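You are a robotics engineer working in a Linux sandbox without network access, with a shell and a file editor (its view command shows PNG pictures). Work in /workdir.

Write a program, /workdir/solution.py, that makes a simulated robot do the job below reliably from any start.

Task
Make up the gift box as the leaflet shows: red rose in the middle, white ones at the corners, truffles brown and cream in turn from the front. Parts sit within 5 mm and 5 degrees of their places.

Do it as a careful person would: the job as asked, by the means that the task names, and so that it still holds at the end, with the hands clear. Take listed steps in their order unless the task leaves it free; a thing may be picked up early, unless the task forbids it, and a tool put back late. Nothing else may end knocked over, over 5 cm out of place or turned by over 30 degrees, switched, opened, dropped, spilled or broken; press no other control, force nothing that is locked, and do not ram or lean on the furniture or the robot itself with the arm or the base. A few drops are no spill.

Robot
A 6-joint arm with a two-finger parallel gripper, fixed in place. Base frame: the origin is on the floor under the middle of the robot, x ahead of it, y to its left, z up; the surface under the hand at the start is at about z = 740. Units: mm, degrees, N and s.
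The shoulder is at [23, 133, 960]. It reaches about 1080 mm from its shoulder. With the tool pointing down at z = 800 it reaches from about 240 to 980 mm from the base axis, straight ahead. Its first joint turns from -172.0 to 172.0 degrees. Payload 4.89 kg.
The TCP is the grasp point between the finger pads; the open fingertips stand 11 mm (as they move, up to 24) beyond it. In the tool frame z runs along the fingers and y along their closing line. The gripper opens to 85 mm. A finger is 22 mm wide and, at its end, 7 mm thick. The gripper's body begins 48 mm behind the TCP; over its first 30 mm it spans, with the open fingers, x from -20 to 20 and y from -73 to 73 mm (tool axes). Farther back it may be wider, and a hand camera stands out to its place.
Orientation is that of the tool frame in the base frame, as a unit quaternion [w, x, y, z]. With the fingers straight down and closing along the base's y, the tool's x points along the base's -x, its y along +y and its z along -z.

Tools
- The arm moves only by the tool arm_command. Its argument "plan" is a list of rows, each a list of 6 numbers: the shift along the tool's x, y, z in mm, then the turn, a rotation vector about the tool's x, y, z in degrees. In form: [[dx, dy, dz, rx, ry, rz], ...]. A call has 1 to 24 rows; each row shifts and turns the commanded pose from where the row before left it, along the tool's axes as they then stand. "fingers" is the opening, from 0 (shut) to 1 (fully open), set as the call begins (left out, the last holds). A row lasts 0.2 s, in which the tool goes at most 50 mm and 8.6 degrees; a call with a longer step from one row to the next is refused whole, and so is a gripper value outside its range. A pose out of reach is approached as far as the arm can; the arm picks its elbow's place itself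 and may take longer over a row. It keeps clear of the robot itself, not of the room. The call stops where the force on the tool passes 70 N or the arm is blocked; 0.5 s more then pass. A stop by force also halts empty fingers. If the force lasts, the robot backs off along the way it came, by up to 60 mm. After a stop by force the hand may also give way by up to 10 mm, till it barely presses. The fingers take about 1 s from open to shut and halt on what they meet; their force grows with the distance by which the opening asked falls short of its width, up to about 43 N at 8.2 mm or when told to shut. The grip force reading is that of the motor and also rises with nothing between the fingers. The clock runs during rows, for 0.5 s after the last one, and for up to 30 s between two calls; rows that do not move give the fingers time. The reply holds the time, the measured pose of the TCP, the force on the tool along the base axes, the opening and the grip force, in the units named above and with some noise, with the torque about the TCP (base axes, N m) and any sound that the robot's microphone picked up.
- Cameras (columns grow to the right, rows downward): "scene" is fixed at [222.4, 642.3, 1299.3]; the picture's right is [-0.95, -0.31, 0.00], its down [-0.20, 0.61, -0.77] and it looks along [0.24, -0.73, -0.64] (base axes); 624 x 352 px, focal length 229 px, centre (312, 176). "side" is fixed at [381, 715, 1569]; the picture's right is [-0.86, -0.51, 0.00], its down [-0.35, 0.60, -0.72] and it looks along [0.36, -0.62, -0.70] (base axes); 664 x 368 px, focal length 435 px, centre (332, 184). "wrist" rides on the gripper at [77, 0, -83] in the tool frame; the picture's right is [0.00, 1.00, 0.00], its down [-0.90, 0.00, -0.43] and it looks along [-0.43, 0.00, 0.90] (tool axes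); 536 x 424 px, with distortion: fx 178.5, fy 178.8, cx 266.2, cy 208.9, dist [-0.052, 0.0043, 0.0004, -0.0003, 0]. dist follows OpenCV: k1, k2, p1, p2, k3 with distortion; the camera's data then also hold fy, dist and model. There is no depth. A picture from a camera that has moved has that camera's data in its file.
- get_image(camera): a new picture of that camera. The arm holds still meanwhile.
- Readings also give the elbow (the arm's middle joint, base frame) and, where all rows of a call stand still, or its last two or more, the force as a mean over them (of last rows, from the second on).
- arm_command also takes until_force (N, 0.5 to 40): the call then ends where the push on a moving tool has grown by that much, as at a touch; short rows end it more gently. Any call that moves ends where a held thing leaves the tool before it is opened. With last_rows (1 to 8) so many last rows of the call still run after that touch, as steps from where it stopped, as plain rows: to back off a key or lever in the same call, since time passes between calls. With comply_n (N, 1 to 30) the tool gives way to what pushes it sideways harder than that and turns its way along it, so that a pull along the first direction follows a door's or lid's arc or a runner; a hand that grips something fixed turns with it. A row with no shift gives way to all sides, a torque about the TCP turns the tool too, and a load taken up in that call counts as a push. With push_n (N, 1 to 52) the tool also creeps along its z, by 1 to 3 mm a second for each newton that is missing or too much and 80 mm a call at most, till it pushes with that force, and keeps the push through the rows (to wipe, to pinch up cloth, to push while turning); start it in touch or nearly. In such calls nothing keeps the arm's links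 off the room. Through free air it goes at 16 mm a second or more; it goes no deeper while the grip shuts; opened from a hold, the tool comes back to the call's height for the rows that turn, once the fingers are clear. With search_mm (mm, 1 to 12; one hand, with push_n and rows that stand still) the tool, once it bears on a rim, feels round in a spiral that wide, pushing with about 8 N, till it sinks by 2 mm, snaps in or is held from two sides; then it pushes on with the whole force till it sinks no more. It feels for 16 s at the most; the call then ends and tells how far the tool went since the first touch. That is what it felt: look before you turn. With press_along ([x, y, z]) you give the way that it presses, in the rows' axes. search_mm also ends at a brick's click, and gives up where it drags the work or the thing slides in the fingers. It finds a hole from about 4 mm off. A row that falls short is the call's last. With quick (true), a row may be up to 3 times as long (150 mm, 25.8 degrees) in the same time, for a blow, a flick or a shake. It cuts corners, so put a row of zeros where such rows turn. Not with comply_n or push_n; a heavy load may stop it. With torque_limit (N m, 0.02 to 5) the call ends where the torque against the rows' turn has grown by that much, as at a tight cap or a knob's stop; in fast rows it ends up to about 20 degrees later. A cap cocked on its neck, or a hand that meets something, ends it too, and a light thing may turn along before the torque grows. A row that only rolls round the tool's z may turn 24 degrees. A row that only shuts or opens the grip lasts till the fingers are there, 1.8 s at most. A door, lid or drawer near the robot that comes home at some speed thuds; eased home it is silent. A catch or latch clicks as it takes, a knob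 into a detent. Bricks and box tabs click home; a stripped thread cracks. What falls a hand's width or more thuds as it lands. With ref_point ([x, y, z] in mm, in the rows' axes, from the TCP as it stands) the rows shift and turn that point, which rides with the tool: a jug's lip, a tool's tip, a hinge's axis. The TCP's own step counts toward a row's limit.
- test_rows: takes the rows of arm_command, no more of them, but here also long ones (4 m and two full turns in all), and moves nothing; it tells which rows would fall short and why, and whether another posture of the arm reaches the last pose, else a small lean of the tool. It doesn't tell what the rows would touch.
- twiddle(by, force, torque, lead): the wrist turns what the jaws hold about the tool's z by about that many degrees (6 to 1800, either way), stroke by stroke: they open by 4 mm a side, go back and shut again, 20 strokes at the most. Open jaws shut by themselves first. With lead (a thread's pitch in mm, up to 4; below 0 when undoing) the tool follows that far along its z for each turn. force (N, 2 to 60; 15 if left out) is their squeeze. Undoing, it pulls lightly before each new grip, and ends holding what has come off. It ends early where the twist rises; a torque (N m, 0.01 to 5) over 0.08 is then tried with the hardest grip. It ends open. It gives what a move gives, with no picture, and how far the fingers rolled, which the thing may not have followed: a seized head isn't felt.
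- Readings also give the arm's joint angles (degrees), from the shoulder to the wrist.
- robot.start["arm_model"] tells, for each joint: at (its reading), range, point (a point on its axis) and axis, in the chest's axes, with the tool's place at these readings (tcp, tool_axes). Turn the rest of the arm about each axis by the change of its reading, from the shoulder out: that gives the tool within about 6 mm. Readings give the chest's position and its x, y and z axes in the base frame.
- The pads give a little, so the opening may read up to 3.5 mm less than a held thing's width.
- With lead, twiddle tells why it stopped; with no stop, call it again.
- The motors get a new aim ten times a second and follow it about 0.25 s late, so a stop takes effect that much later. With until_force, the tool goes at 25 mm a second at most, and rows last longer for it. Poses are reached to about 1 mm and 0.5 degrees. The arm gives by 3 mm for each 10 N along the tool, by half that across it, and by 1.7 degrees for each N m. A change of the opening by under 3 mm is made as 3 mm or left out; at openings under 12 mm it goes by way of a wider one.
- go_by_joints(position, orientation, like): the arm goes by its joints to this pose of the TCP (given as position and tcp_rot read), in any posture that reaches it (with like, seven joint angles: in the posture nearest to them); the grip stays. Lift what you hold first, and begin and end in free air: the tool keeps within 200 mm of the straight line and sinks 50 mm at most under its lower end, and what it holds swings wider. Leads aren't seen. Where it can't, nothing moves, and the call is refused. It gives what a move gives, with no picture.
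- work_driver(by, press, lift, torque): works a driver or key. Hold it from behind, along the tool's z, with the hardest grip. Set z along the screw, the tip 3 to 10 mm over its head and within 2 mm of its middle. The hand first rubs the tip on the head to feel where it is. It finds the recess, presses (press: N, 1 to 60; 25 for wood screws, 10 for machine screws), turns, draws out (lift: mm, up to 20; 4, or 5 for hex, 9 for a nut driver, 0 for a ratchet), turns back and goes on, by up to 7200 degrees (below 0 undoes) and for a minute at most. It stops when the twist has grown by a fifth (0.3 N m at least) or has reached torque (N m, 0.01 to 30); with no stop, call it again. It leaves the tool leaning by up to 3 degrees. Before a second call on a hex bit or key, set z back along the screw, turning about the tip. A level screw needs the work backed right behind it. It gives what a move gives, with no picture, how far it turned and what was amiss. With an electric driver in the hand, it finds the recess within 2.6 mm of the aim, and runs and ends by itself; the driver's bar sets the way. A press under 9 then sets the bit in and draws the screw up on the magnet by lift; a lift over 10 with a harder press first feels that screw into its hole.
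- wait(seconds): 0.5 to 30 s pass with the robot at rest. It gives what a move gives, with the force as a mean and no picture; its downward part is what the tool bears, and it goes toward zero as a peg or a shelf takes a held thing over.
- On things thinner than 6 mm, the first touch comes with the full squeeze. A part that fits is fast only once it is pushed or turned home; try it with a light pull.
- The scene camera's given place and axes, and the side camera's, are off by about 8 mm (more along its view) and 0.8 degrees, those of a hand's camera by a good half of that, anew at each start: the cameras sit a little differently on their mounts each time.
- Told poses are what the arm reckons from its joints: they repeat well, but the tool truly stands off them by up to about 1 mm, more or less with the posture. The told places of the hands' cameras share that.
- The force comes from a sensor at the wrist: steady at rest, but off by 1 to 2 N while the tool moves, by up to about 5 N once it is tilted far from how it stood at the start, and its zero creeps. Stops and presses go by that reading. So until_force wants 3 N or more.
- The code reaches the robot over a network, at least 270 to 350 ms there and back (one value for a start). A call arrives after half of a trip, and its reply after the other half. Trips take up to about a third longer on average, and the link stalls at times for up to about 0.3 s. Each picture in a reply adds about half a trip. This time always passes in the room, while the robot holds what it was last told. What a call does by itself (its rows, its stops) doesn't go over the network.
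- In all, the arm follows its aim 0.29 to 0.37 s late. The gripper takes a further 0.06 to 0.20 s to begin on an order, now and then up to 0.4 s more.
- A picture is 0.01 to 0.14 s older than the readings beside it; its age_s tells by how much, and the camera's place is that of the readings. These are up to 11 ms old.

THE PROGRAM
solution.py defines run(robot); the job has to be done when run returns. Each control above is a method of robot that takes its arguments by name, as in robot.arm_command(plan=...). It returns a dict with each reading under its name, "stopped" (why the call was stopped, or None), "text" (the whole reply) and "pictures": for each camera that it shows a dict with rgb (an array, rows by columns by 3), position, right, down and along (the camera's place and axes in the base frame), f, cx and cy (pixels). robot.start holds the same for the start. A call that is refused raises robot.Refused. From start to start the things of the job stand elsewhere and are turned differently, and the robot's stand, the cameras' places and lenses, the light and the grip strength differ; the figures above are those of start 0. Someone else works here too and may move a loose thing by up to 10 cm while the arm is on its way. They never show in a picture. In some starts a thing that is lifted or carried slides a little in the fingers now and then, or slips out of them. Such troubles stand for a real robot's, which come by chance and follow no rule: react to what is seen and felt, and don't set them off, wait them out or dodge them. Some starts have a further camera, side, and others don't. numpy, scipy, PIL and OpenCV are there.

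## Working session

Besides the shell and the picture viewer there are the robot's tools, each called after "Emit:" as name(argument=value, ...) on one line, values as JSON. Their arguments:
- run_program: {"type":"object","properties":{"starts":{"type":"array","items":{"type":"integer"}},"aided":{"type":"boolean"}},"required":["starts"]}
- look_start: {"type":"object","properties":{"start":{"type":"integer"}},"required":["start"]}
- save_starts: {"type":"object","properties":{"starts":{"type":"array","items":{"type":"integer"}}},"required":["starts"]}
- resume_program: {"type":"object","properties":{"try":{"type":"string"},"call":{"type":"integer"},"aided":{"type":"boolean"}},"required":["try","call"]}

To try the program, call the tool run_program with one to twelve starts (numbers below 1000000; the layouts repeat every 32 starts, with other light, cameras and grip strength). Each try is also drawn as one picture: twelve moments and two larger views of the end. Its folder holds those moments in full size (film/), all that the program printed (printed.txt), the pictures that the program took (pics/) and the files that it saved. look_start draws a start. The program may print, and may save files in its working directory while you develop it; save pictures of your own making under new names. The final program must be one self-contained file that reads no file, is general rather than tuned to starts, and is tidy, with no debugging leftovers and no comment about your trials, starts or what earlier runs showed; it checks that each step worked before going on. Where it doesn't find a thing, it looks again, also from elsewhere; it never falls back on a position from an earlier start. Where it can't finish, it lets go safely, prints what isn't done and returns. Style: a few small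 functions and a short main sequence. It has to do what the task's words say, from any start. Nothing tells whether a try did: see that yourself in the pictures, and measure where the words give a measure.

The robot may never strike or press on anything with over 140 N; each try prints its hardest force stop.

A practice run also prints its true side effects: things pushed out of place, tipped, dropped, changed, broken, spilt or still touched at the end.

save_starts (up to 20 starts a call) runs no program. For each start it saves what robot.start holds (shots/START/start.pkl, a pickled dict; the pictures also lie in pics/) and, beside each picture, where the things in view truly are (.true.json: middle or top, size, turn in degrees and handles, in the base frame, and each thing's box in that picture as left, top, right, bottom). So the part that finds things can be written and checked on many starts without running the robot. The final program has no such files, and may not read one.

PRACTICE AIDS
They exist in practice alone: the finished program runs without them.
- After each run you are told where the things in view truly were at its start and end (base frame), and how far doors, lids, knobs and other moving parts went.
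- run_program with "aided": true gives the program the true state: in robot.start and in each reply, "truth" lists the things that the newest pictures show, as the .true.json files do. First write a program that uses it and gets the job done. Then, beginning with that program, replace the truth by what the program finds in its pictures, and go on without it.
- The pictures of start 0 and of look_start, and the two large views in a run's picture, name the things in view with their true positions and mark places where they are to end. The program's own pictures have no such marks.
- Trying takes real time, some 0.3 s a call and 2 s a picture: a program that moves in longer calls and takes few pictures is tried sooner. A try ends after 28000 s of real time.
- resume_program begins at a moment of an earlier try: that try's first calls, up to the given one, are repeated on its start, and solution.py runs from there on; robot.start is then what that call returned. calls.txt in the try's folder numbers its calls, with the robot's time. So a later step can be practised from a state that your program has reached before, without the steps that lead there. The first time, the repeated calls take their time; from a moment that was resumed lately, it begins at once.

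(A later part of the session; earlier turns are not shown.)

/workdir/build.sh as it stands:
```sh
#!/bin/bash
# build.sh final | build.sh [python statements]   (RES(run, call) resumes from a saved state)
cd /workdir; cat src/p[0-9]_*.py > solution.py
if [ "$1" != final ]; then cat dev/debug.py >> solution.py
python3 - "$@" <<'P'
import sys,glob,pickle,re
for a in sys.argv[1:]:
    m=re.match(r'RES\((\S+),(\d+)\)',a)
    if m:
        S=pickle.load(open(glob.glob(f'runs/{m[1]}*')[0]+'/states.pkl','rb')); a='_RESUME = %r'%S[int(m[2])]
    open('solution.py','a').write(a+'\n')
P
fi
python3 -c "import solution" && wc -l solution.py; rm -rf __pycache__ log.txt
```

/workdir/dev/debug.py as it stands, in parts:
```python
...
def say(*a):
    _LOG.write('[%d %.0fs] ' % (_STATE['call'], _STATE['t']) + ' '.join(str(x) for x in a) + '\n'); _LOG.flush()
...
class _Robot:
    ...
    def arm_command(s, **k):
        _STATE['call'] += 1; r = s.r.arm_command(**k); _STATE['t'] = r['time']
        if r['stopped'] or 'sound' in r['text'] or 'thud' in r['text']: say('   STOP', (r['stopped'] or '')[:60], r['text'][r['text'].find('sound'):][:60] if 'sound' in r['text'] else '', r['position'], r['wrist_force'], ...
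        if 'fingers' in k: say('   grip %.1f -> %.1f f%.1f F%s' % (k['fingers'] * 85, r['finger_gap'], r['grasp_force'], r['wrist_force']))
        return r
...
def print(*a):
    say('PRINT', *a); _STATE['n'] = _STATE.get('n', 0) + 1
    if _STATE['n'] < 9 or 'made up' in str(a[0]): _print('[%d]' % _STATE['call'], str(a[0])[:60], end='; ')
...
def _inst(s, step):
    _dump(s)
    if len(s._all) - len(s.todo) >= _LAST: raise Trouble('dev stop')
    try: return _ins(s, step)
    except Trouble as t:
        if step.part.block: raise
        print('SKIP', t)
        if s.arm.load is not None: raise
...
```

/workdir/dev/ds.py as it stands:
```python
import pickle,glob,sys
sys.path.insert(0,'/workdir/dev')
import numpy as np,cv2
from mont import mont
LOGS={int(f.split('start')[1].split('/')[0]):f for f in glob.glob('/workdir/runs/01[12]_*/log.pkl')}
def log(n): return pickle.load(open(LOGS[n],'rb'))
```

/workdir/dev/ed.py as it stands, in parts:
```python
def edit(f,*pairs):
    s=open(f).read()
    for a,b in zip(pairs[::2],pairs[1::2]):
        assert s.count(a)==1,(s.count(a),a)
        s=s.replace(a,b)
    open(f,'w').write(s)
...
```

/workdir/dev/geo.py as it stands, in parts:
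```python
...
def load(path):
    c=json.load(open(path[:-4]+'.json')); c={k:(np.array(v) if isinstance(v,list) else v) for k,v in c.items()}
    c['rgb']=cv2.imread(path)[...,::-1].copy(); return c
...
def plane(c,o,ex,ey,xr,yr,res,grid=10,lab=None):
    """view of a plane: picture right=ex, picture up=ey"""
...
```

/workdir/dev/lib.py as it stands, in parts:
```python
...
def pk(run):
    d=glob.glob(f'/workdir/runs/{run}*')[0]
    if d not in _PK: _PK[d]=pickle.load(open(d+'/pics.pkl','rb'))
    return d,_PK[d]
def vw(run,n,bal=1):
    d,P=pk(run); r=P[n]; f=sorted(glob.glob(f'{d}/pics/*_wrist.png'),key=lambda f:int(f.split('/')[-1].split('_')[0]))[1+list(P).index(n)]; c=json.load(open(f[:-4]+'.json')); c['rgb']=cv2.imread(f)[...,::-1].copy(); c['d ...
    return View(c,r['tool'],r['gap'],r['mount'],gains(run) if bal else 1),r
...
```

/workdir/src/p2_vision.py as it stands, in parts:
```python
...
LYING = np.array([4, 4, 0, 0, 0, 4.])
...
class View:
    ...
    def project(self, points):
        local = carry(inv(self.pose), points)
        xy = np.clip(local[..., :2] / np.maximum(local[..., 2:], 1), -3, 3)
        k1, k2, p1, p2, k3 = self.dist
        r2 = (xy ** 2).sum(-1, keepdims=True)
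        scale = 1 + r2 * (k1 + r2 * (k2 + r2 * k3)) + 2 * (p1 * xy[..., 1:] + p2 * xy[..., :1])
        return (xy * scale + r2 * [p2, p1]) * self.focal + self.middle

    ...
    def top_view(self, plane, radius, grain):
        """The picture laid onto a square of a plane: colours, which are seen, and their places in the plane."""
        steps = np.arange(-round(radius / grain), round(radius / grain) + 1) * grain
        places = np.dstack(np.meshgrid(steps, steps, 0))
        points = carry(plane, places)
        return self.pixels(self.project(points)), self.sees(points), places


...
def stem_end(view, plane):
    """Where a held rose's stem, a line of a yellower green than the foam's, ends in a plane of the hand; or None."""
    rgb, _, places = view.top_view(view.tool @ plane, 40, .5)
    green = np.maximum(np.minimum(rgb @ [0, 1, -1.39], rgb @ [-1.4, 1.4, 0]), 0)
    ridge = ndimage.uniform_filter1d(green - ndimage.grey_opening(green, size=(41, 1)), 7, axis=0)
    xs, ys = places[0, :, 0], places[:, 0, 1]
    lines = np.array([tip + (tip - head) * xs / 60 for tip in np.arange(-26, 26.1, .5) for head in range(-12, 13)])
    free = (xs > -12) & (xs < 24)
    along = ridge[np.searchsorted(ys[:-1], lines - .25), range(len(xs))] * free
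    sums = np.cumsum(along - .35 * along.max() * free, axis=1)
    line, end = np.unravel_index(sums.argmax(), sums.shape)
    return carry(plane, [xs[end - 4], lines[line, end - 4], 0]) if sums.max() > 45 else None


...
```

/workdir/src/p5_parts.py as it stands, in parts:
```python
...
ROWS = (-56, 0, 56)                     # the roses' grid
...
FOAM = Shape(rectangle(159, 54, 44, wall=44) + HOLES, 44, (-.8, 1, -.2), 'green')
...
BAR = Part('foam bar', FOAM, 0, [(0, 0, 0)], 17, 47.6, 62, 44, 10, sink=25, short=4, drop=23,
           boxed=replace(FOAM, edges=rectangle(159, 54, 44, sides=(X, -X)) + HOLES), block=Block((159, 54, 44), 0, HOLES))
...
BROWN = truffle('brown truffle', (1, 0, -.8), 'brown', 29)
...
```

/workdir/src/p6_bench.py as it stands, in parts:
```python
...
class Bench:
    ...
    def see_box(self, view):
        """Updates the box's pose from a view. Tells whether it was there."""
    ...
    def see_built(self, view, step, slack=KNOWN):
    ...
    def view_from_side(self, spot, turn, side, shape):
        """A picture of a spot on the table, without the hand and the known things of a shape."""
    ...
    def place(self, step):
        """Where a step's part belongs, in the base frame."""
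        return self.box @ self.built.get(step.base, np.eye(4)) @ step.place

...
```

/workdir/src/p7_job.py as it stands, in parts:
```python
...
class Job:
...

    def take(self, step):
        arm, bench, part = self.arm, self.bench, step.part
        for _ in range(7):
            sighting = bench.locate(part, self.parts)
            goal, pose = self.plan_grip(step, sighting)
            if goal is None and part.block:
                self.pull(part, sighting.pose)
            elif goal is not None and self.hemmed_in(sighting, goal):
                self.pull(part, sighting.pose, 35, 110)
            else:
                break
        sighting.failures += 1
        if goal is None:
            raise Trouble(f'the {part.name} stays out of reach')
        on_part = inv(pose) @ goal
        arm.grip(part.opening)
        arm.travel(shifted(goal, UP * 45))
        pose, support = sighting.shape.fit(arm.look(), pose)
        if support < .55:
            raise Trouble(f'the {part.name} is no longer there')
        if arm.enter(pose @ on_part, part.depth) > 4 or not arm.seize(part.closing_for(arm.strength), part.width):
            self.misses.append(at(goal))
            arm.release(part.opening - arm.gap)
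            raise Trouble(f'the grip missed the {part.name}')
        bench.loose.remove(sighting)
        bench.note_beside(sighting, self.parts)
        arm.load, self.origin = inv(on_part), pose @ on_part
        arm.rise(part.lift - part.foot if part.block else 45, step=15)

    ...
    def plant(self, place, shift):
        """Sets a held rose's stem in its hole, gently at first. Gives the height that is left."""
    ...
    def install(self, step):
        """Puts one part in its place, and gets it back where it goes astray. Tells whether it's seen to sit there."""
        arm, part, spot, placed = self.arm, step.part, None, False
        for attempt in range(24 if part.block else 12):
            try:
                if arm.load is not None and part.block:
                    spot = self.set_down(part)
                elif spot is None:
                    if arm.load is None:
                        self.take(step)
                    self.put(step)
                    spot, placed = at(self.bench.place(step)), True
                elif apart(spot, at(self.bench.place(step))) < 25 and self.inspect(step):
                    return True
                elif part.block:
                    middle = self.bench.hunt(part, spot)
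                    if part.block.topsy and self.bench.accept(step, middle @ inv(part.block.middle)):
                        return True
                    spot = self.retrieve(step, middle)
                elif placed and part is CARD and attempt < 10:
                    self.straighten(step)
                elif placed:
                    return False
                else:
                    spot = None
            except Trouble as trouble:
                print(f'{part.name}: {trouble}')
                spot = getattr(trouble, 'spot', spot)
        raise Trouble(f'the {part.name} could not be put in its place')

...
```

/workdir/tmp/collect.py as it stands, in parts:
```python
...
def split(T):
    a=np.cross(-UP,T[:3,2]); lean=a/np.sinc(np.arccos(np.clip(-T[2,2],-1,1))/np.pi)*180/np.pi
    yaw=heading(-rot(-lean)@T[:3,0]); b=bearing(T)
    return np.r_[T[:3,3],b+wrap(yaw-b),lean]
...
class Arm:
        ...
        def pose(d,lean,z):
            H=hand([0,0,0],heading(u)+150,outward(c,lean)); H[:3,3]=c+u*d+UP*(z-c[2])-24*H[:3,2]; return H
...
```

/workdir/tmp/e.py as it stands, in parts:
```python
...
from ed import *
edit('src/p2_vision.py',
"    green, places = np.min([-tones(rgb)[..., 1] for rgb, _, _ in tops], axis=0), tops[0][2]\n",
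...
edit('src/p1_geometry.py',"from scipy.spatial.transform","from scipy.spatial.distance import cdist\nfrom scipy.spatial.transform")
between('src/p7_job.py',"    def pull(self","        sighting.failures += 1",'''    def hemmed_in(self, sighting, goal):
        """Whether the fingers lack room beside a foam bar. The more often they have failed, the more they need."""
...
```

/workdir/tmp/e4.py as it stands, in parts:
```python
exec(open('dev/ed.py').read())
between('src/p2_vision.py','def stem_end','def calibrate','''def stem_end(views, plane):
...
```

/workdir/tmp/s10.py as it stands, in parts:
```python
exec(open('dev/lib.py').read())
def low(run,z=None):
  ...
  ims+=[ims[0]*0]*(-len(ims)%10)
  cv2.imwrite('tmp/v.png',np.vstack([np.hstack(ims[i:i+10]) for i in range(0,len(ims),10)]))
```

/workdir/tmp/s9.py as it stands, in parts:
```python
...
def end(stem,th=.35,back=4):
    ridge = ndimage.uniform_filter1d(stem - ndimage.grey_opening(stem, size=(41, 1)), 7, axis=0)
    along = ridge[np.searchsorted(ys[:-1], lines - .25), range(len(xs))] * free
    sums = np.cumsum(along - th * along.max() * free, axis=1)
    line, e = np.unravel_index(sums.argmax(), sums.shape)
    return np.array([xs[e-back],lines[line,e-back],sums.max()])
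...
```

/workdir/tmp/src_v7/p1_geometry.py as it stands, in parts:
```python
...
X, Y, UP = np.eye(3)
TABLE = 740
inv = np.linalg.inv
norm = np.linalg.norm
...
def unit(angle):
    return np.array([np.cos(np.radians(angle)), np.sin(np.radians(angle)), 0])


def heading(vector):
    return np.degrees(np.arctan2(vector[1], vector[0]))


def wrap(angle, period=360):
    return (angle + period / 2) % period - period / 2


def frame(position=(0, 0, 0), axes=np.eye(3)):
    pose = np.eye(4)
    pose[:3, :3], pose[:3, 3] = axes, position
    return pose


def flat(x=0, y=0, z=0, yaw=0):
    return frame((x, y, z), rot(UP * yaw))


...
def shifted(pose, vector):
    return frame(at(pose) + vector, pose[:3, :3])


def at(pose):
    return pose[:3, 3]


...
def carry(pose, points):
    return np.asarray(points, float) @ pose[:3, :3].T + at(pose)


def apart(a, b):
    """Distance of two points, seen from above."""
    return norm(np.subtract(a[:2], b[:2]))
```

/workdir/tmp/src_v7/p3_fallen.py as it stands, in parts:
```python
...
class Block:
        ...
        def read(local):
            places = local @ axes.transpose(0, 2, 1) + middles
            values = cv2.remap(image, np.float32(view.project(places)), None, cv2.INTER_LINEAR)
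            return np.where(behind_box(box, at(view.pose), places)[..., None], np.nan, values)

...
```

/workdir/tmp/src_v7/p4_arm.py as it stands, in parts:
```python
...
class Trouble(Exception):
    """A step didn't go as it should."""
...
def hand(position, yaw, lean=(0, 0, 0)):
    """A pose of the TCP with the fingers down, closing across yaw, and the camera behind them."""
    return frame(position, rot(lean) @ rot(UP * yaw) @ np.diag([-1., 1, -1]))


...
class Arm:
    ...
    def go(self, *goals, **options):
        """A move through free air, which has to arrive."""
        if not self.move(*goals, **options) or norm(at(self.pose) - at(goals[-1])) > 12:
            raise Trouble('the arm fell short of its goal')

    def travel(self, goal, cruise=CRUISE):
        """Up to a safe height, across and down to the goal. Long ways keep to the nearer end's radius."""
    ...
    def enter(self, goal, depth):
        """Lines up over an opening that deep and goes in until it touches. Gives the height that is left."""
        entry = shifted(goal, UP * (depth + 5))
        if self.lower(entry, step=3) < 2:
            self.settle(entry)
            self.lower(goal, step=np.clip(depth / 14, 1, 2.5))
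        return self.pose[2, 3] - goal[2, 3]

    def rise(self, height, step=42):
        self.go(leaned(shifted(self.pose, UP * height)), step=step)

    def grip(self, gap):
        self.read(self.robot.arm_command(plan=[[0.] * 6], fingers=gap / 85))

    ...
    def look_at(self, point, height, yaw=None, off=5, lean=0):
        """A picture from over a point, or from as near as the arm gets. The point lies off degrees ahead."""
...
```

```bash
cd /workdir && grep -v "fit " runs/059_start297/log.txt | cut -c1-150
```

```text
[1 355s]    grip 10.0 -> 9.9 f0.0 F[-0.4, 0.1, 1.0]
[3 357s]   see_built v foam bar [4. 4. 0. 0. 0. 4.] -> True (-37.4 -52.4 12.0 y-1.0)
[3 357s]   see_built v foam bar [4. 4. 0. 0. 0. 4.] -> True (-36.9 55.7 12.0 y-0.5)
[9 371s]   enter (750.5 -49.7 791.3 y88.7) 28 -> -0.35 
[10 373s]    grip 28.0 -> 28.0 f0.0 F[1.1, -0.3, 1.2]
[11 374s] F 28.0 0.1
[12 376s]    grip 18.0 -> 17.9 f0.2 F[0.1, -0.3, 0.9]
[15 380s]   see_built v foam bar [4. 4. 0. 0. 0. 4.] -> True (-37.2 -54.9 12.0 y-0.2)
[15 380s]   see_built v foam bar [4. 4. 0. 0. 0. 4.] -> True (-37.0 56.1 12.0 y0.0)
[20 393s]   enter (750.3 -50.1 791.3 y88.7) 28 -> 0.26 
[21 395s]    grip 32.0 -> 32.0 f0.1 F[0.3, -0.3, 0.5]
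[22 396s] F 31.7 0.1
[23 398s]    grip 18.0 -> 17.6 f0.1 F[0.0, 0.3, 0.7]
[26 402s]   see_built v foam bar [4. 4. 0. 0. 0. 4.] -> True (-36.7 -56.4 12.0 y0.6)
[26 402s]   see_built v foam bar [4. 4. 0. 0. 0. 4.] -> True (-36.9 56.4 12.0 y-0.0)
[29 412s]   enter (750.4 -50.0 791.3 y88.7) 28 -> 1.07 
[30 414s]    grip 35.0 -> 33.9 f0.1 F[0.0, 0.0, 0.9]
[31 415s] F 33.9 0.0
[32 416s]    grip 18.0 -> 17.9 f0.0 F[-0.5, 0.3, 0.2]
[35 420s]   see_built v foam bar [4. 4. 0. 0. 0. 4.] -> True (-37.2 -56.6 12.0 y-0.3)
[35 420s]   see_built v foam bar [4. 4. 0. 0. 0. 4.] -> True (-36.7 57.0 12.0 y-0.1)
[38 431s]   enter (750.3 -50.1 791.3 y88.7) 28 -> -0.53 
[39 433s]    grip 38.0 -> 36.8 f0.0 F[-0.1, 0.4, 1.7]
[40 434s] F 36.8 0.1
[41 436s]    grip 18.0 -> 17.6 f0.0 F[-0.2, 0.2, 0.1]
[44 440s]   see_built v foam bar [4. 4. 0. 0. 0. 4.] -> True (-36.9 -57.7 12.0 y0.2)
[44 440s]   see_built v foam bar [4. 4. 0. 0. 0. 4.] -> True (-37.2 56.6 12.0 y-0.3)
[50 454s]   enter (750.6 -50.0 791.3 y88.7) 28 -> 0.75 
[51 456s]    grip 41.0 -> 38.4 f0.0 F[0.7, 0.1, 1.2]
[52 458s] F 38.4 0.0
[53 459s]    grip 18.0 -> 17.6 f0.1 F[0.2, 0.2, 0.0]
[56 463s]   see_built v foam bar [4. 4. 0. 0. 0. 4.] -> True (-37.2 -57.1 12.0 y0.0)
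[56 463s]   see_built v foam bar [4. 4. 0. 0. 0. 4.] -> True (-37.0 56.3 12.0 y0.1)
[56 463s] PRINT Stopped, because dev. Not done: foam bar, insert, brown truffle, cream truffle, brown truffle, cream truffle, card, red rose, white ro
[57 465s] END real 58 s
```

```bash
cd /workdir && python3 - <<'E'
exec(open('dev/ed.py').read())
edit('src/p7_job.py','''    def take(self, step):
''','''    def make_room(self, step):
        """Where two bars leave the third too little room, the fingers open between them and push them apart."""
        arm, bench = self.arm, self.bench
        bars = [other for other in bench.built if other.part is step.part is BAR]
        for _ in range(3 * (len(bars) == 2)):
            view = arm.look_at(carry(bench.place(step), UP * FOAM.top), 200)
            seen = bench.see_box(view) and all([bench.see_built(view, bar, LYING) for bar in bars])
            if not seen or np.ptp([bench.built[bar][1, 3] for bar in bars]) > np.ptp(ROWS) - 1.5:
                return
            goal = bench.place(step) @ hand(UP * 40, 0)
            arm.grip(14)
            arm.travel(shifted(goal, UP * 50))
            if arm.enter(goal, 28) < 4:
                arm.grip(31.5)
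                arm.grip(18)
            arm.rise(50)

    def take(self, step):
''','''                    if arm.load is None:
                        self.take(step)
''','''                    if arm.load is None:
                        self.make_room(step)
                        self.take(step)
''')
E
grep -h "INSTALL\|stem\|plant" runs/058_start3{01,09,10,11,12}/log.txt | awk '/INSTALL/{if(s)print s; s=""} /stem/{gsub(/.*stem /,""); s=s $0} /plant/{s=s " ->" $NF}' | cut -c1-150
grep -h "fit green" runs/058_start3{01,09,10,11,12}/log.txt -A1 | grep -B1 stem | grep fit | awk '{print $NF}' | sort -n | head -8 | xargs
```

```text
[ 0.  -5.  87.3][ 0.  -4.5 87.2] ->1.19
[-4.5  3.5 87.3][-3.5  3.5 87.1] ->45.69[-2.   3.  85.9][-2.5  4.1 85.9] ->3.50
[-1.5 -3.4 87.3][ 1.5 -3.1 87.2] ->2.79
[-5.5  3.8 87.3][-5.5  4.3 87.1] ->1.29
[-2.5 -4.4 87.3][ 0.5 -4.  87.2] ->3.09
[-4.   2.7 87.3][-3.   2.4 87.2] ->1.20
[-1.   1.9 87.3][-0.5  1.  87.3] ->3.19
[-1.  -3.4 87.3][ 0.5 -3.  87.2] ->3.09
[-2.5 -3.6 87.3][-1.5 -3.4 87.2] ->2.69
[ 2.  -4.7 87.3][ 2.  -4.7 87.2] ->2.91
[ 1.  -5.5 87.3][ 1.  -5.5 87.1] ->3.30
[-4.   1.5 87.3][-3.   1.5 87.2] ->2.11
[-4.   5.5 87.3][-5.   5.5 87.1] ->3.13
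[-4.   2.2 87.3][-2.   2.5 87.2] ->1.93
[-2.   1.1 87.3][-2.   2.  87.3] ->2.72
[-2.  -4.5 87.3][-0.5 -4.5 87.2] ->3.12
[-1.   2.5 87.3][-0.5  3.  87.3] ->2.92
[ -3.5 -10.2  86.8][-2.  -8.4 86.7] ->2.12
[-0.5 -4.  87.3][-1.  -4.5 87.2] ->42.93[ 0.5 -4.5 83.1][ 0.  -4.  83.1] ->5.09
[ 0.  -5.  87.3][ 0.  -5.  87.2] ->1.23
[-4.5  4.5 87.3][-3.   4.8 87.1] ->3.63
[-1.  -9.4 87.3][ -2.  -10.2  86.8] ->1.34
[-5.5  3.4 87.3][-5.   3.9 87.1] ->1.65
[-3.5  1.9 87.3][-3.   2.3 87.2] ->1.25
[-2.   1.9 87.3][-3.   1.1 87.3] ->2.15
[-2.5 -2.5 87.3][-0.5 -2.  87.2] ->3.36
[ 0.5 -1.  87.3][ 0.5 -1.  87.3] ->2.95
[ 0.5 -4.  87.3][ 1.  -4.5 87.2] ->2.85
[ 0.  -6.5 87.3][ 0.  -6.5 87.1] ->2.55
[-2.5  1.7 87.3][-2.5  1.8 87.3] ->1.76
[-1.  -3.5 87.3][-2.5 -3.2 87.2] ->43.47[ 0.  -2.5 83.7][ 1.  -2.5 83.7] ->4.81
[-5.   6.1 87.3][-4.   5.9 87. ] ->2.97
[-1.5  0.1 87.3][-2.   0.9 87.3] ->2.47
[-3.   2.4 87.3][-2.5  2.4 87.2] ->1.45
[-1.5 -2.7 87.3][ 0.5 -3.  87.3] ->2.26
[-3.5 -3.6 87.2][-2.  -3.5 87.2] ->43.44[ 0.5 -3.5 83.7][ 0.  -3.  83.7] ->5.01
[ 2.5 -4.7 87.3][ 2.  -4.1 87.2] ->2.98
[ 0.  -5.  87.3][ 0.  -4.5 87.2] ->3.27
[-4.   1.5 87.3][-3.   1.4 87.2] ->3.27
[-2.5 -2.  87.3][ 0.  -3.  87.3] ->3.27
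[-3.   4.4 87.3][-4.   4.7 87.2] ->3.78
[-4.   1.9 87.3][-2.   3.  87.2] ->2.86
[-2.5 -4.3 87.3][-2.  -4.4 87.2] ->3.06
[-2.   4.7 87.3][-1.   4.  87.2] ->3.15
0.50 0.62 0.69 0.75 0.75 0.79 0.80 0.81
```

```bash
cd /workdir && cat runs/05[034]_*/log.txt | grep "enter.* 47 ->" | awk '{n++; if($NF>30)m++} END{print n,m}'; for r in 053 050 049; do cat runs/${r}_*/log.txt | grep "enter.* 47 ->" | awk '{n++; if($NF>30)m++} END{print n,m}'; done
cat > tmp/s11.py <<'E'
exec(open('dev/lib.py').read())
import re
ims=[]
for run in sys.argv[1:]:
  d,P=pk(run); L=open(d+'/log.txt').read()
  for m in re.finditer(r'\[(\d+) \d+s\]   aim \S+ \S+ \S+ \S+ -> \((\S+) (\S+) .*\n(?:.*\n)*?.*plant.*-> (\S+)',L):
    n=max(k for k in P if k<=int(m[1])); miss=float(m[4])>30
    if not miss and len([i for i in ims if not i[0]])>=16: continue
    v,r=vw(run,n); plane=flat(z=r['held'][2,3]); tip=stem_end(v,plane)
    rgb,_,pl=v.top_view(v.tool@frame([tip[0],tip[1],plane[2,3]]),30,.2)
    im=np.ascontiguousarray((rgb[...,::-1]*1.8).clip(0,255).astype(np.uint8)); cv2.drawMarker(im,(150,150),(0,0,255),0,7)
    h=np.array([float(m[2]),float(m[3]),796]); e=at(inv(v.tool)@v.pose); q=carry(inv(v.tool),h); q=e+(q-e)*(plane[2,3]-e[2])/(q[2]-e[2])
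    cv2.drawMarker(im,tuple((150+(q-tip)[:2]*5).round().astype(int)),(255,255,0),0,7)
    cv2.putText(im,f'{run[-3:]} {n} '+'MISS'*miss,(70,110),0,.5,(255,255,255))
    ims.append((miss,im[95:205,60:270]))
ims=[i[1] for i in sorted(ims,key=lambda i:-i[0])]; ims+=[ims[0]*0]*(-len(ims)%5)
cv2.imwrite('tmp/v.png',np.vstack([np.hstack(ims[i:i+5]) for i in range(0,len(ims),5)]))
E
python3 tmp/s11.py 058_start309 058_start310 058_start311 058_start312 058_start301
```

```text
384 83
112 4
129 30
95 13
```

View /workdir/tmp/v.png

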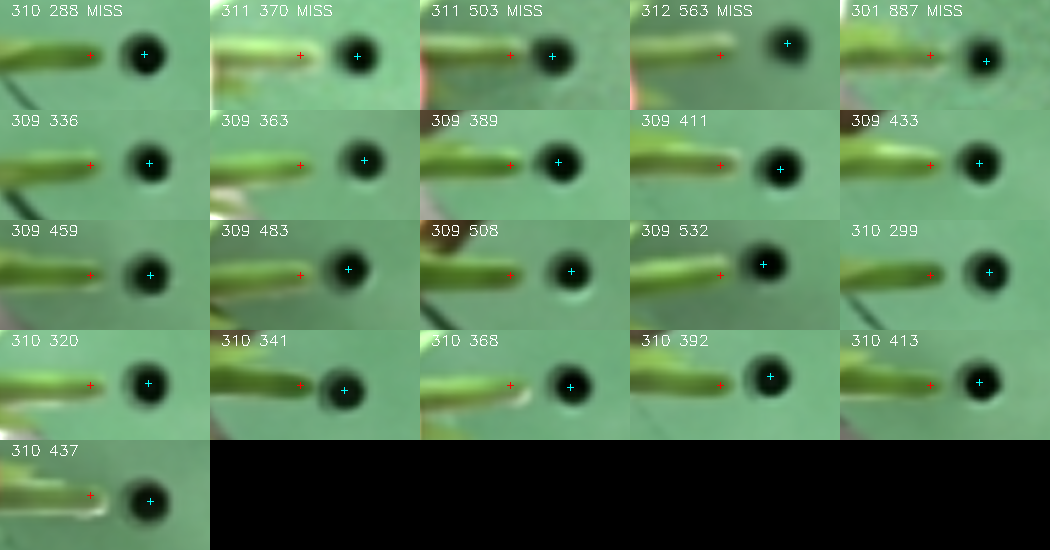

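```bash
cd /workdir && cat > tmp/s12.py <<'E'
exec(open('dev/lib.py').read())
import re,os
if not os.path.exists('tmp/pairs.pkl'):
  D=[]
  for run in '058_start309 058_start310 058_start311 058_start312 058_start301'.split():
    d,P=pk(run); L=open(d+'/log.txt').read()
    for m in re.finditer(r'\[(\d+) \d+s\]   aim .*\n(?:.*\n)*?.*plant.*-> (\S+)',L):
        ks=[k for k in P if k<=int(m[1])][-2:]; T=[]
        for n in ks:
            v,r=vw(run,n); T.append(v.top_view(v.tool@flat(z=P[ks[0]]['held'][2,3]),40,.5)[0])
        D.append((run,ks[1],float(m[2])>30,T))
  pickle.dump(D,open('tmp/pairs.pkl','wb'))
D=pickle.load(open('tmp/pairs.pkl','rb'))
exec(open('tmp/s9.py').read().split('M={')[0].split('\n',1)[1])
def mk(a,b,cap=99): return lambda rgb:np.clip(np.minimum(rgb@[1,0,-a],rgb@[-b,b,0]),0,cap)
M={'old':lambda rgb:np.clip(np.minimum(rgb@[0,1,-1.39],rgb@[-1.4,1.4,0]),0,None),'.85':mk(.85,1.4),'.8':mk(.8,1.4),'.8b':mk(.8,2),'.7':mk(.7,2),'.9':mk(.9,2),'.85c':mk(.85,2,30)}
R={}
for k,f in M.items():
    E=np.array([[end(f(t)) for t in d[3]] for d in D]); R[k]=E; dd=E[:,1,:2]-E[:,0,:2]
    H=np.array([end(f(s[3])) for s in S]); DD=H[:,:2]-np.array([s[2][:2] for s in S])
    print(k,'low-hover',dd.mean(0),dd.std(0),'min',E[...,2].min().round(),'vs old',(E-R['old'])[:,1,:2].mean(0),'| set dx',np.percentile(DD[:,0],[0,1,10,50,90,99,100]).round(1),'min',H[:,2].min().round())
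    print('    miss shift',[(E-R['old'])[i,1,:2].round(1).tolist() for i,d in enumerate(D) if d[2]])
E
python3 tmp/s12.py
```

```text
old low-hover [0.43 0.19] [1.1  0.59] min 137.0 vs old [0. 0.] | set dx [-3.5 -2.9 -1.5  0.   1.5  3.4  5. ] min 111.0
    miss shift [[0.0, 0.0], [0.0, 0.0], [0.0, 0.0], [0.0, 0.0], [0.0, 0.0]]
.85 low-hover [-0.39  0.12] [0.89 0.6 ] min 158.0 vs old [ 0.52 -0.26] | set dx [-1.5 -1.   0.   1.   3.   4.5  6.5] min 138.0
    miss shift [[0.0, 0.0], [2.5, -0.2], [1.0, -1.0], [0.5, -2.4], [1.0, 0.1]]
.8 low-hover [-0.48  0.07] [1.29 0.73] min 138.0 vs old [ 0.45 -0.42] | set dx [-3.5 -1.5  0.   1.5  3.5  5.5  7.5] min 100.0
    miss shift [[0.0, 0.0], [2.5, -0.2], [1.0, -1.0], [0.5, -2.4], [0.5, 0.2]]
.8b low-hover [-0.3  -0.08] [1.1 0.7] min 136.0 vs old [ 0.45 -0.44] | set dx [-3.  -1.5  0.   1.   3.   4.5  7. ] min 122.0
    miss shift [[0.0, 0.0], [2.5, -0.2], [1.0, -1.0], [0.5, -2.4], [1.0, -0.2]]
.7 low-hover [-0.61 -0.32] [2.34 0.79] min 84.0 vs old [ 0.08 -0.86] | set dx [-7.5 -5.5 -1.   1.   3.5  5.5  7.5] min 34.0
    miss shift [[-1.0, -0.9], [2.5, -0.2], [1.0, -1.5], [0.5, -2.9], [1.5, -1.1]]
.9 low-hover [-0.16  0.04] [0.67 0.64] min 181.0 vs old [ 0.56 -0.18] | set dx [-1.  -1.   0.   1.   2.5  3.5  4.5] min 163.0
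    miss shift [[0.0, 0.0], [2.5, -0.2], [1.0, -0.5], [0.5, -1.9], [1.0, 0.3]]
.85c low-hover [-0.38  0.03] [0.75 0.66] min 158.0 vs old [ 0.56 -0.27] | set dx [-1.5 -1.   0.   1.   3.   4.4  5. ] min 145.0
    miss shift [[0.0, 0.0], [3.0, -0.2], [1.0, -1.0], [0.5, -2.4], [1.5, -0.2]]
```

```bash
cd /workdir && sed -i "s/^M={'old':\(.*\),'.85':.*/M={'old':\1,'.9':mk(.9,2),'.95':mk(.95,2),'1':mk(1,2),'.95c':mk(.95,2,25),'.95d':mk(.95,3)}/" tmp/s12.py && python3 tmp/s12.py
```

```text
old low-hover [0.43 0.19] [1.1  0.59] min 137.0 vs old [0. 0.] | set dx [-3.5 -2.9 -1.5  0.   1.5  3.4  5. ] min 111.0
    miss shift [[0.0, 0.0], [0.0, 0.0], [0.0, 0.0], [0.0, 0.0], [0.0, 0.0]]
.9 low-hover [-0.16  0.04] [0.67 0.64] min 181.0 vs old [ 0.56 -0.18] | set dx [-1.  -1.   0.   1.   2.5  3.5  4.5] min 163.0
    miss shift [[0.0, 0.0], [2.5, -0.2], [1.0, -0.5], [0.5, -1.9], [1.0, 0.3]]
.95 low-hover [-0.23  0.09] [0.73 0.72] min 169.0 vs old [ 0.23 -0.08] | set dx [-1.5 -1.4 -0.5  0.5  2.   3.5  4.5] min 148.0
    miss shift [[-0.5, -0.0], [2.0, 0.2], [1.0, -0.5], [0.5, -1.5], [0.0, 0.2]]
1 low-hover [-0.31  0.2 ] [0.71 0.7 ] min 143.0 vs old [-0.2   0.03] | set dx [-2.  -1.5 -1.   0.5  2.   3.   4. ] min 123.0
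    miss shift [[-0.5, -0.0], [1.5, 0.2], [0.5, -0.1], [0.0, -1.4], [-0.5, 0.1]]
.95c low-hover [-0.43  0.07] [0.75 0.73] min 171.0 vs old [ 0.28 -0.08] | set dx [-1.5 -1.   0.   1.   2.5  3.5  4.5] min 160.0
    miss shift [[-0.5, -0.0], [2.5, 0.2], [1.0, -0.5], [0.5, -1.5], [0.5, 0.2]]
.95d low-hover [-0.22  0.08] [0.7 0.8] min 169.0 vs old [ 0.23 -0.08] | set dx [-1.5 -1.4 -0.5  0.5  2.   3.5  4.5] min 148.0
    miss shift [[-0.5, -0.0], [2.0, 0.2], [1.0, -0.5], [0.5, -1.5], [0.0, 0.2]]
```

```bash
cd /workdir && python3 - <<'E'
exec(open('dev/ed.py').read())
edit('src/p2_vision.py',"np.minimum(rgb @ [0, 1, -1.39], rgb @ [-1.4, 1.4, 0])","np.minimum(rgb @ [1, 0, -.92], rgb @ [-2, 2, 0])")
E
grep -n "INSTALL.*\(truffle\|card\)" runs/058_start3{09,10,11,12}/log.txt | cut -d: -f1,3 | xargs -n 25
cat > tmp/x2.py <<'E'
def _exp(s, step):
    arm, bench = s.arm, s.bench
    spot = np.array([535., 125, 753])
    arm.grip(0)
    for turn, side in ((45,1),(45,-1),(0,0),(-45,-1),(-45,1)): bench.view_from_side(spot, turn, side, BROWN.shape)
    for a in range(0, 360, 60):
        arm.look_at(spot + 110 * unit(a), 215, heading(spot) + wrap(a + 90 - heading(spot), 180), off=10)
    raise Trouble('dev')
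_ins = _exp
E
./build.sh "RES(058_start301,222)" "$(cat tmp/x2.py)"
```

```text
runs/058_start309/log.txt:[154 376s] INSTALL brown truffle runs/058_start309/log.txt:[178 429s] INSTALL cream truffle runs/058_start309/log.txt:[199 473s] INSTALL brown truffle runs/058_start309/log.txt:[220 519s] INSTALL cream truffle runs/058_start309/log.txt:[239 564s] INSTALL card runs/058_start310/log.txt:[168
408s] INSTALL brown truffle runs/058_start310/log.txt:[186 452s] INSTALL cream truffle runs/058_start310/log.txt:[210 501s] INSTALL brown truffle runs/058_start310/log.txt:[235 552s] INSTALL cream truffle runs/058_start310/log.txt:[253 595s] INSTALL card runs/058_start311/log.txt:[166 388s]
INSTALL brown truffle runs/058_start311/log.txt:[190 440s] INSTALL cream truffle runs/058_start311/log.txt:[211 486s] INSTALL brown truffle runs/058_start311/log.txt:[232 532s] INSTALL cream truffle runs/058_start311/log.txt:[258 583s] INSTALL card runs/058_start312/log.txt:[242 542s] INSTALL
brown truffle runs/058_start312/log.txt:[263 589s] INSTALL cream truffle runs/058_start312/log.txt:[285 633s] INSTALL brown truffle runs/058_start312/log.txt:[306 678s] INSTALL cream truffle runs/058_start312/log.txt:[330 727s] INSTALL card
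1499 solution.py
```

Emit:
resume_program(try="058_start301", call=234)

```text
start 301: the program ran to its end; ended at 1120 s after 277 calls; force stops 0; side effects: none; picture: runs/060_start301/film.png
truly, at the start (base frame, mm): wooden gift box middle [736.0, -64.0, 770.0], turned -87.0 degrees; plywood divider middle [593.0, -73.0, 771.0], turned 6.0 degrees; plastic liner middle [589.0, -315.0, 758.0], turned -96.0 degrees; foam bar middle [789.0, -251.0, 762.0], turned -2.0 degrees; foam bar middle [794.0, -377.0, 762.0], turned -9.0 degrees; foam bar middle [900.0, -519.0, 762.0], turned -28.0 degrees; short rose middle [712.0, 328.0, 795.0], turned -82.0 degrees; short rose middle [787.0, 341.0, 795.0], turned -42.0 degrees; short rose middle [657.0, 170.0, 795.0], turned -2.0 degrees; short rose middle [731.0, 180.0, 795.0], turned 38.0 degrees; short rose middle [809.0, 188.0, 795.0], turned 78.0 degrees; short rose middle [634.0, 318.0, 795.0], turned 118.0 degrees; short rose middle [795.0, 264.0, 795.0], turned 158.0 degrees; short rose middle [646.0, 242.0, 795.0], turned -162.0 degrees; short rose middle [722.0, 253.0, 795.0], turned -122.0 degrees; truffle insert middle [670.0, -558.0, 765.0], turned 20.0 degrees
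truly, at the end (base frame, mm): wooden gift box middle [760.0, -11.0, 770.0], turned -85.0 degrees; plywood divider middle [764.0, -67.0, 773.0], turned 95.0 degrees; plastic liner middle [757.0, 29.0, 766.0], turned -85.0 degrees; foam bar middle [703.0, 24.0, 774.0], turned 95.0 degrees; foam bar middle [813.0, 33.0, 774.0], turned 95.0 degrees; foam bar middle [758.0, 28.0, 774.0], turned -85.0 degrees; short rose middle [712.0, 328.0, 795.0], turned -82.0 degrees; short rose middle [787.0, 341.0, 795.0], turned -42.0 degrees; short rose middle [657.0, 170.0, 795.0], turned -2.0 degrees; short rose middle [731.0, 180.0, 795.0], turned 38.0 degrees; short rose middle [809.0, 188.0, 795.0], turned 78.0 degrees; short rose middle [634.0, 318.0, 795.0], turned 118.0 degrees; short rose middle [795.0, 264.0, 795.0], turned 158.0 degrees; short rose middle [646.0, 242.0, 795.0], turned -162.0 degrees; short rose middle [722.0, 253.0, 795.0], turned -122.0 degrees; truffle insert middle [768.0, -106.0, 773.0], turned -86.0 degrees
[23] SKIP; [46] SKIP; [69] SKIP; [92] SKIP; [115] SKIP; [138] SKIP; [161] SKIP; [184] SKIP;
```

```bash
cd /workdir && python3 - <<'E'
exec(open('dev/lib.py').read())
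run=sorted(glob.glob('runs/06*'))[-1][5:]; d,P=pk(run); ims=[]
for n in sorted(P):
    v,r=vw(run,n); u=v.project(np.array([520,120,753.])); 
    ims.append(cv2.resize(cv2.getRectSubPix(v.rgb,(65,65),tuple(u))[...,::-1].clip(0,255).astype(np.uint8),None,fx=4,fy=4,interpolation=cv2.INTER_CUBIC))
ims+=[ims[0]*0]*(-len(ims)%6)
cv2.imwrite('tmp/v.png',np.vstack([np.hstack(ims[i:i+6]) for i in range(0,len(ims),6)])); print(run,sorted(P))
E
```

```text
Traceback (most recent call last):
  File "<stdin>", line 4, in <module>
  File "<string>", line 29, in vw
IndexError: list index out of range
```

View /workdir/tmp/v.png

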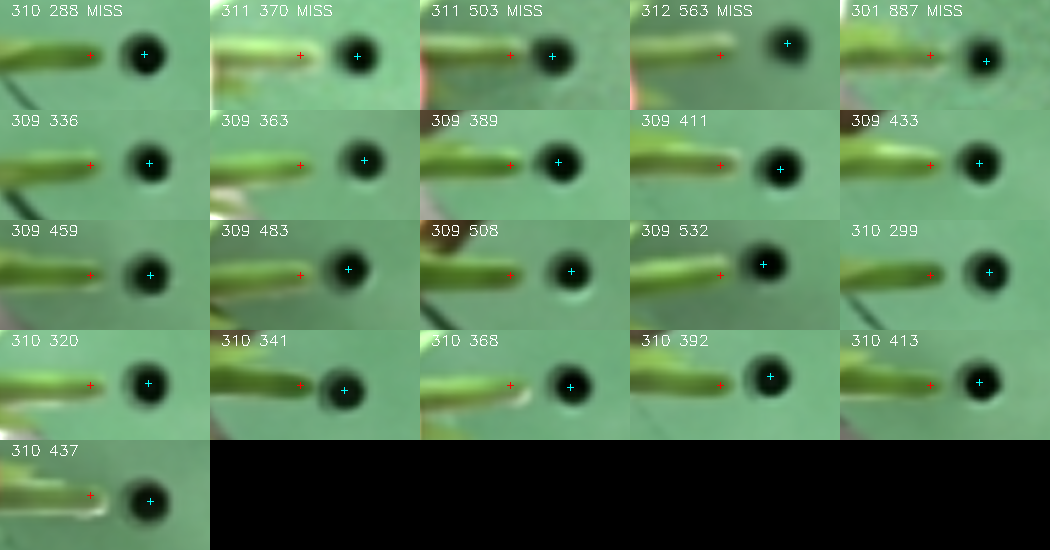

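```bash
cd /workdir && sed -i 's/\[1+list(P).index(n)\]/[list(P).index(n)-len(P)]/' dev/lib.py && python3 - <<'E'
exec(open('dev/lib.py').read())
run=sorted(glob.glob('runs/06*'))[-1][5:]; d,P=pk(run); ims=[]
for n in sorted(P)[:11]:
    v,r=vw(run,n); u=v.project(np.array([520,120,753.])); 
    ims.append(cv2.resize(cv2.getRectSubPix(v.rgb,(65,65),tuple(u))[...,::-1].clip(0,255).astype(np.uint8),None,fx=4,fy=4,interpolation=cv2.INTER_CUBIC))
ims+=[ims[0]*0]*(-len(ims)%6)
cv2.imwrite('tmp/v.png',np.vstack([np.hstack(ims[i:i+6]) for i in range(0,len(ims),6)])); print(run,sorted(P)[:11])
E
```

```text
060_start301 [3, 5, 7, 9, 11, 13, 15, 17, 19, 21, 23]
```

View /workdir/tmp/v.png

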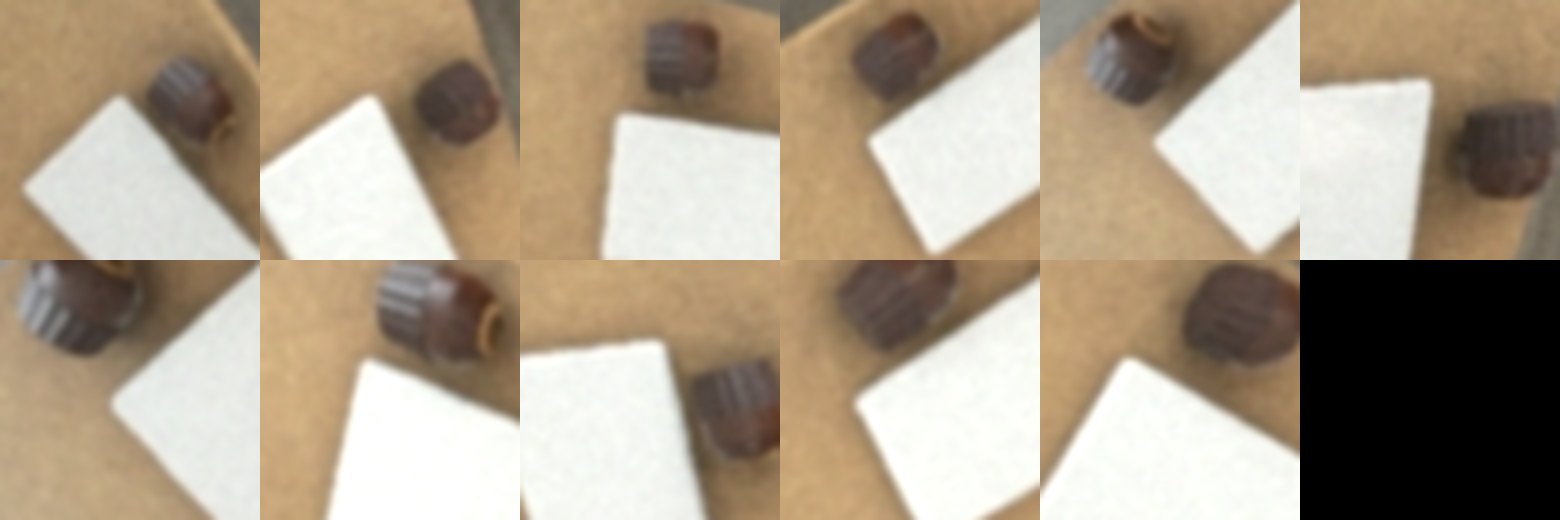

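```bash
cd /workdir && cat > tmp/x3.py <<'E'
def _exp(s, step):
    arm, bench = s.arm, s.bench
    s.take(step)
    k = len(s.todo) % 4
    goal = shifted(bench.place(step), UP * (TABLE + 120 - bench.place(step)[2, 3])) @ inv(arm.load)
    arm.go(shifted(arm.pose, UP * (goal[2, 3] - arm.pose[2, 3])))
    d = (at(goal) - at(arm.pose)) * (.85, .25, .45, .65)[k]
    arm.go(shifted(arm.pose, d))
    arm.load = None
    arm.read(arm.robot.arm_command(plan=[np.r_[arm.pose[:3, :3].T @ (d / norm(d) * 20), 0, 0, 0].tolist()] * 2, fingers=.45))
    spot = at(arm.pose) - d / norm(d) * 20; say('SPOT', step.part.name, spot.tolist())
    arm.rise(40); arm.grip(0)
    for turn, side in ((45,1),(45,-1),(0,0),(-45,-1),(-45,1)): bench.view_from_side(spot, turn, side, BROWN.shape)
    return True
_ins = _exp
_LAST = 10
E
sed -i "s/if len(s._all) - len(s.todo) >= _LAST: raise Trouble('dev stop')/if len(s._all) - len(s.todo) >= _LAST: raise Trouble('dev stop')/" dev/debug.py
./build.sh "RES(058_start310,168)" "$(cat tmp/x3.py)"
```

```text
1506 solution.py
```

Emit:
resume_program(try="058_start310", call=168)

```text
start 310: the program ran to its end; ended at 615 s after 108 calls; force stops 0; side effects: none; picture: runs/061_start310/film.png
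truly, at the start (base frame, mm): wooden gift box middle [796.0, 65.0, 770.0], turned -91.0 degrees; plywood divider middle [621.0, 83.0, 771.0], turned -35.0 degrees; plastic liner middle [650.0, -257.0, 758.0], turned -95.0 degrees; foam bar middle [850.0, -143.0, 762.0], turned 2.0 degrees; foam bar middle [863.0, -235.0, 762.0], turned 6.0 degrees; foam bar middle [943.0, -391.0, 762.0], turned -146.0 degrees; short rose middle [773.0, 412.0, 795.0], turned -83.0 degrees; short rose middle [848.0, 423.0, 795.0], turned -43.0 degrees; short rose middle [715.0, 255.0, 795.0], turned -3.0 degrees; short rose middle [788.0, 263.0, 795.0], turned 37.0 degrees; short rose middle [866.0, 270.0, 795.0], turned 77.0 degrees; short rose middle [695.0, 404.0, 795.0], turned 117.0 degrees; short rose middle [854.0, 346.0, 795.0], turned 156.0 degrees; short rose middle [705.0, 328.0, 795.0], turned -163.0 degrees; short rose middle [781.0, 336.0, 795.0], turned -123.0 degrees; truffle insert middle [720.0, -462.0, 765.0], turned -1.0 degrees
truly, at the end (base frame, mm): wooden gift box middle [796.0, 65.0, 770.0], turned -91.0 degrees; plywood divider middle [795.0, 8.0, 773.0], turned -91.0 degrees; plastic liner middle [796.0, 104.0, 766.0], turned -91.0 degrees; foam bar middle [742.0, 105.0, 774.0], turned 88.0 degrees; foam bar middle [852.0, 101.0, 774.0], turned 89.0 degrees; foam bar middle [796.0, 102.0, 774.0], turned -91.0 degrees; short rose middle [773.0, 412.0, 795.0], turned -83.0 degrees; short rose middle [848.0, 423.0, 795.0], turned -43.0 degrees; short rose middle [715.0, 255.0, 795.0], turned -3.0 degrees; short rose middle [788.0, 263.0, 795.0], turned 37.0 degrees; short rose middle [866.0, 270.0, 795.0], turned 77.0 degrees; short rose middle [695.0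, 404.0, 795.0], turned 117.0 degrees; short rose middle [854.0, 346.0, 795.0], turned 156.0 degrees; short rose middle [705.0, 328.0, 795.0], turned -163.0 degrees; short rose middle [781.0, 336.0, 795.0], turned -123.0 degrees; truffle insert middle [794.0, -30.0, 773.0], turned -91.0 degrees
[107] Stopped, because dev stop. Not done:;
```

```bash
cd /workdir && python3 - <<'E'
exec(open('dev/lib.py').read())
import re
run=sorted(glob.glob('runs/06*'))[-1][5:]; d,P=pk(run); L=open(d+'/log.txt').read(); ims=[]
for m in re.finditer(r'\[(\d+) \d+s\] SPOT (\w+) truffle (.*)',L):
    ks=[k for k in sorted(P) if k>int(m[1])][:5]; spot=np.array(eval(m[3])); print(m[2],spot,ks)
    v,r=vw(run,ks[2]); u=v.project(np.r_[spot[:2],753])
    ims.append(cv2.resize(cv2.getRectSubPix(v.rgb,(200,200),tuple(u))[...,::-1].clip(0,255).astype(np.uint8),None,fx=2,fy=2,interpolation=cv2.INTER_CUBIC))
cv2.imwrite('tmp/v.png',np.hstack(ims))
E
```

```text
brown [658.34 144.83 896.85] [19, 21, 23, 25, 27]
cream [642.63 172.19 897.48] [46, 48, 50, 52, 54]
brown [780.75  14.49 898.84] [72, 74, 76, 78, 80]
cream [767.01 116.89 896.24] [99, 101, 103, 105, 107]
```

View /workdir/tmp/v.png

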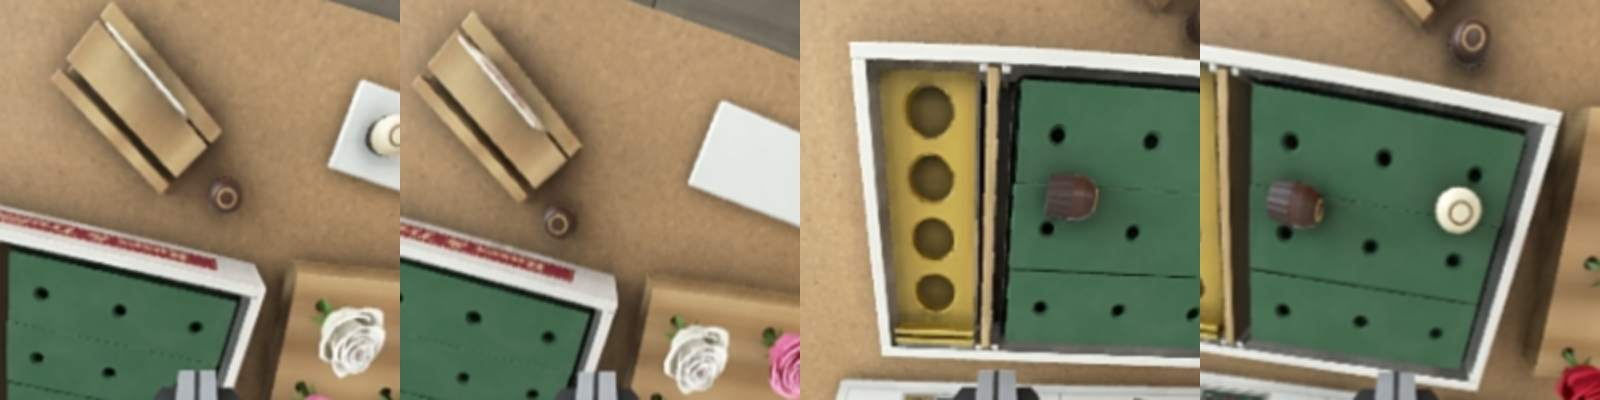

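```bash
cd /workdir && python3 - <<'E'
exec(open('dev/lib.py').read())
run='061_start310'
a=[vw(run,n)[0].rgb[...,::-1].clip(0,255).astype(np.uint8) for n in (46,54)]
v=vw(run,99)[0]; u=v.project(np.array([765,135,810.])); b=[]
for n in (99,101,105,107):
    v=vw(run,n)[0]; u=v.project(np.array([765,140,810.])); b.append(cv2.resize(cv2.getRectSubPix(v.rgb,(53,53),tuple(u))[...,::-1].clip(0,255).astype(np.uint8),None,fx=4,fy=4,interpolation=cv2.INTER_CUBIC))
cv2.imwrite('tmp/v.png',np.hstack(a+[np.vstack(b[:2]),np.vstack(b[2:])]))
E
grep STOP runs/061*/log.txt | cut -c1-160
```

```text
[15 440s]    STOP   [667.0, 126.2, 896.5] [0.1, 0.1, 0.2] [-0.02, 0.03, 0.01] 38.0
[42 489s]    STOP   [654.4, 155.1, 897.1] [0.4, 0.4, 0.2] [-0.08, 0.08, 0.01] 38.9
```

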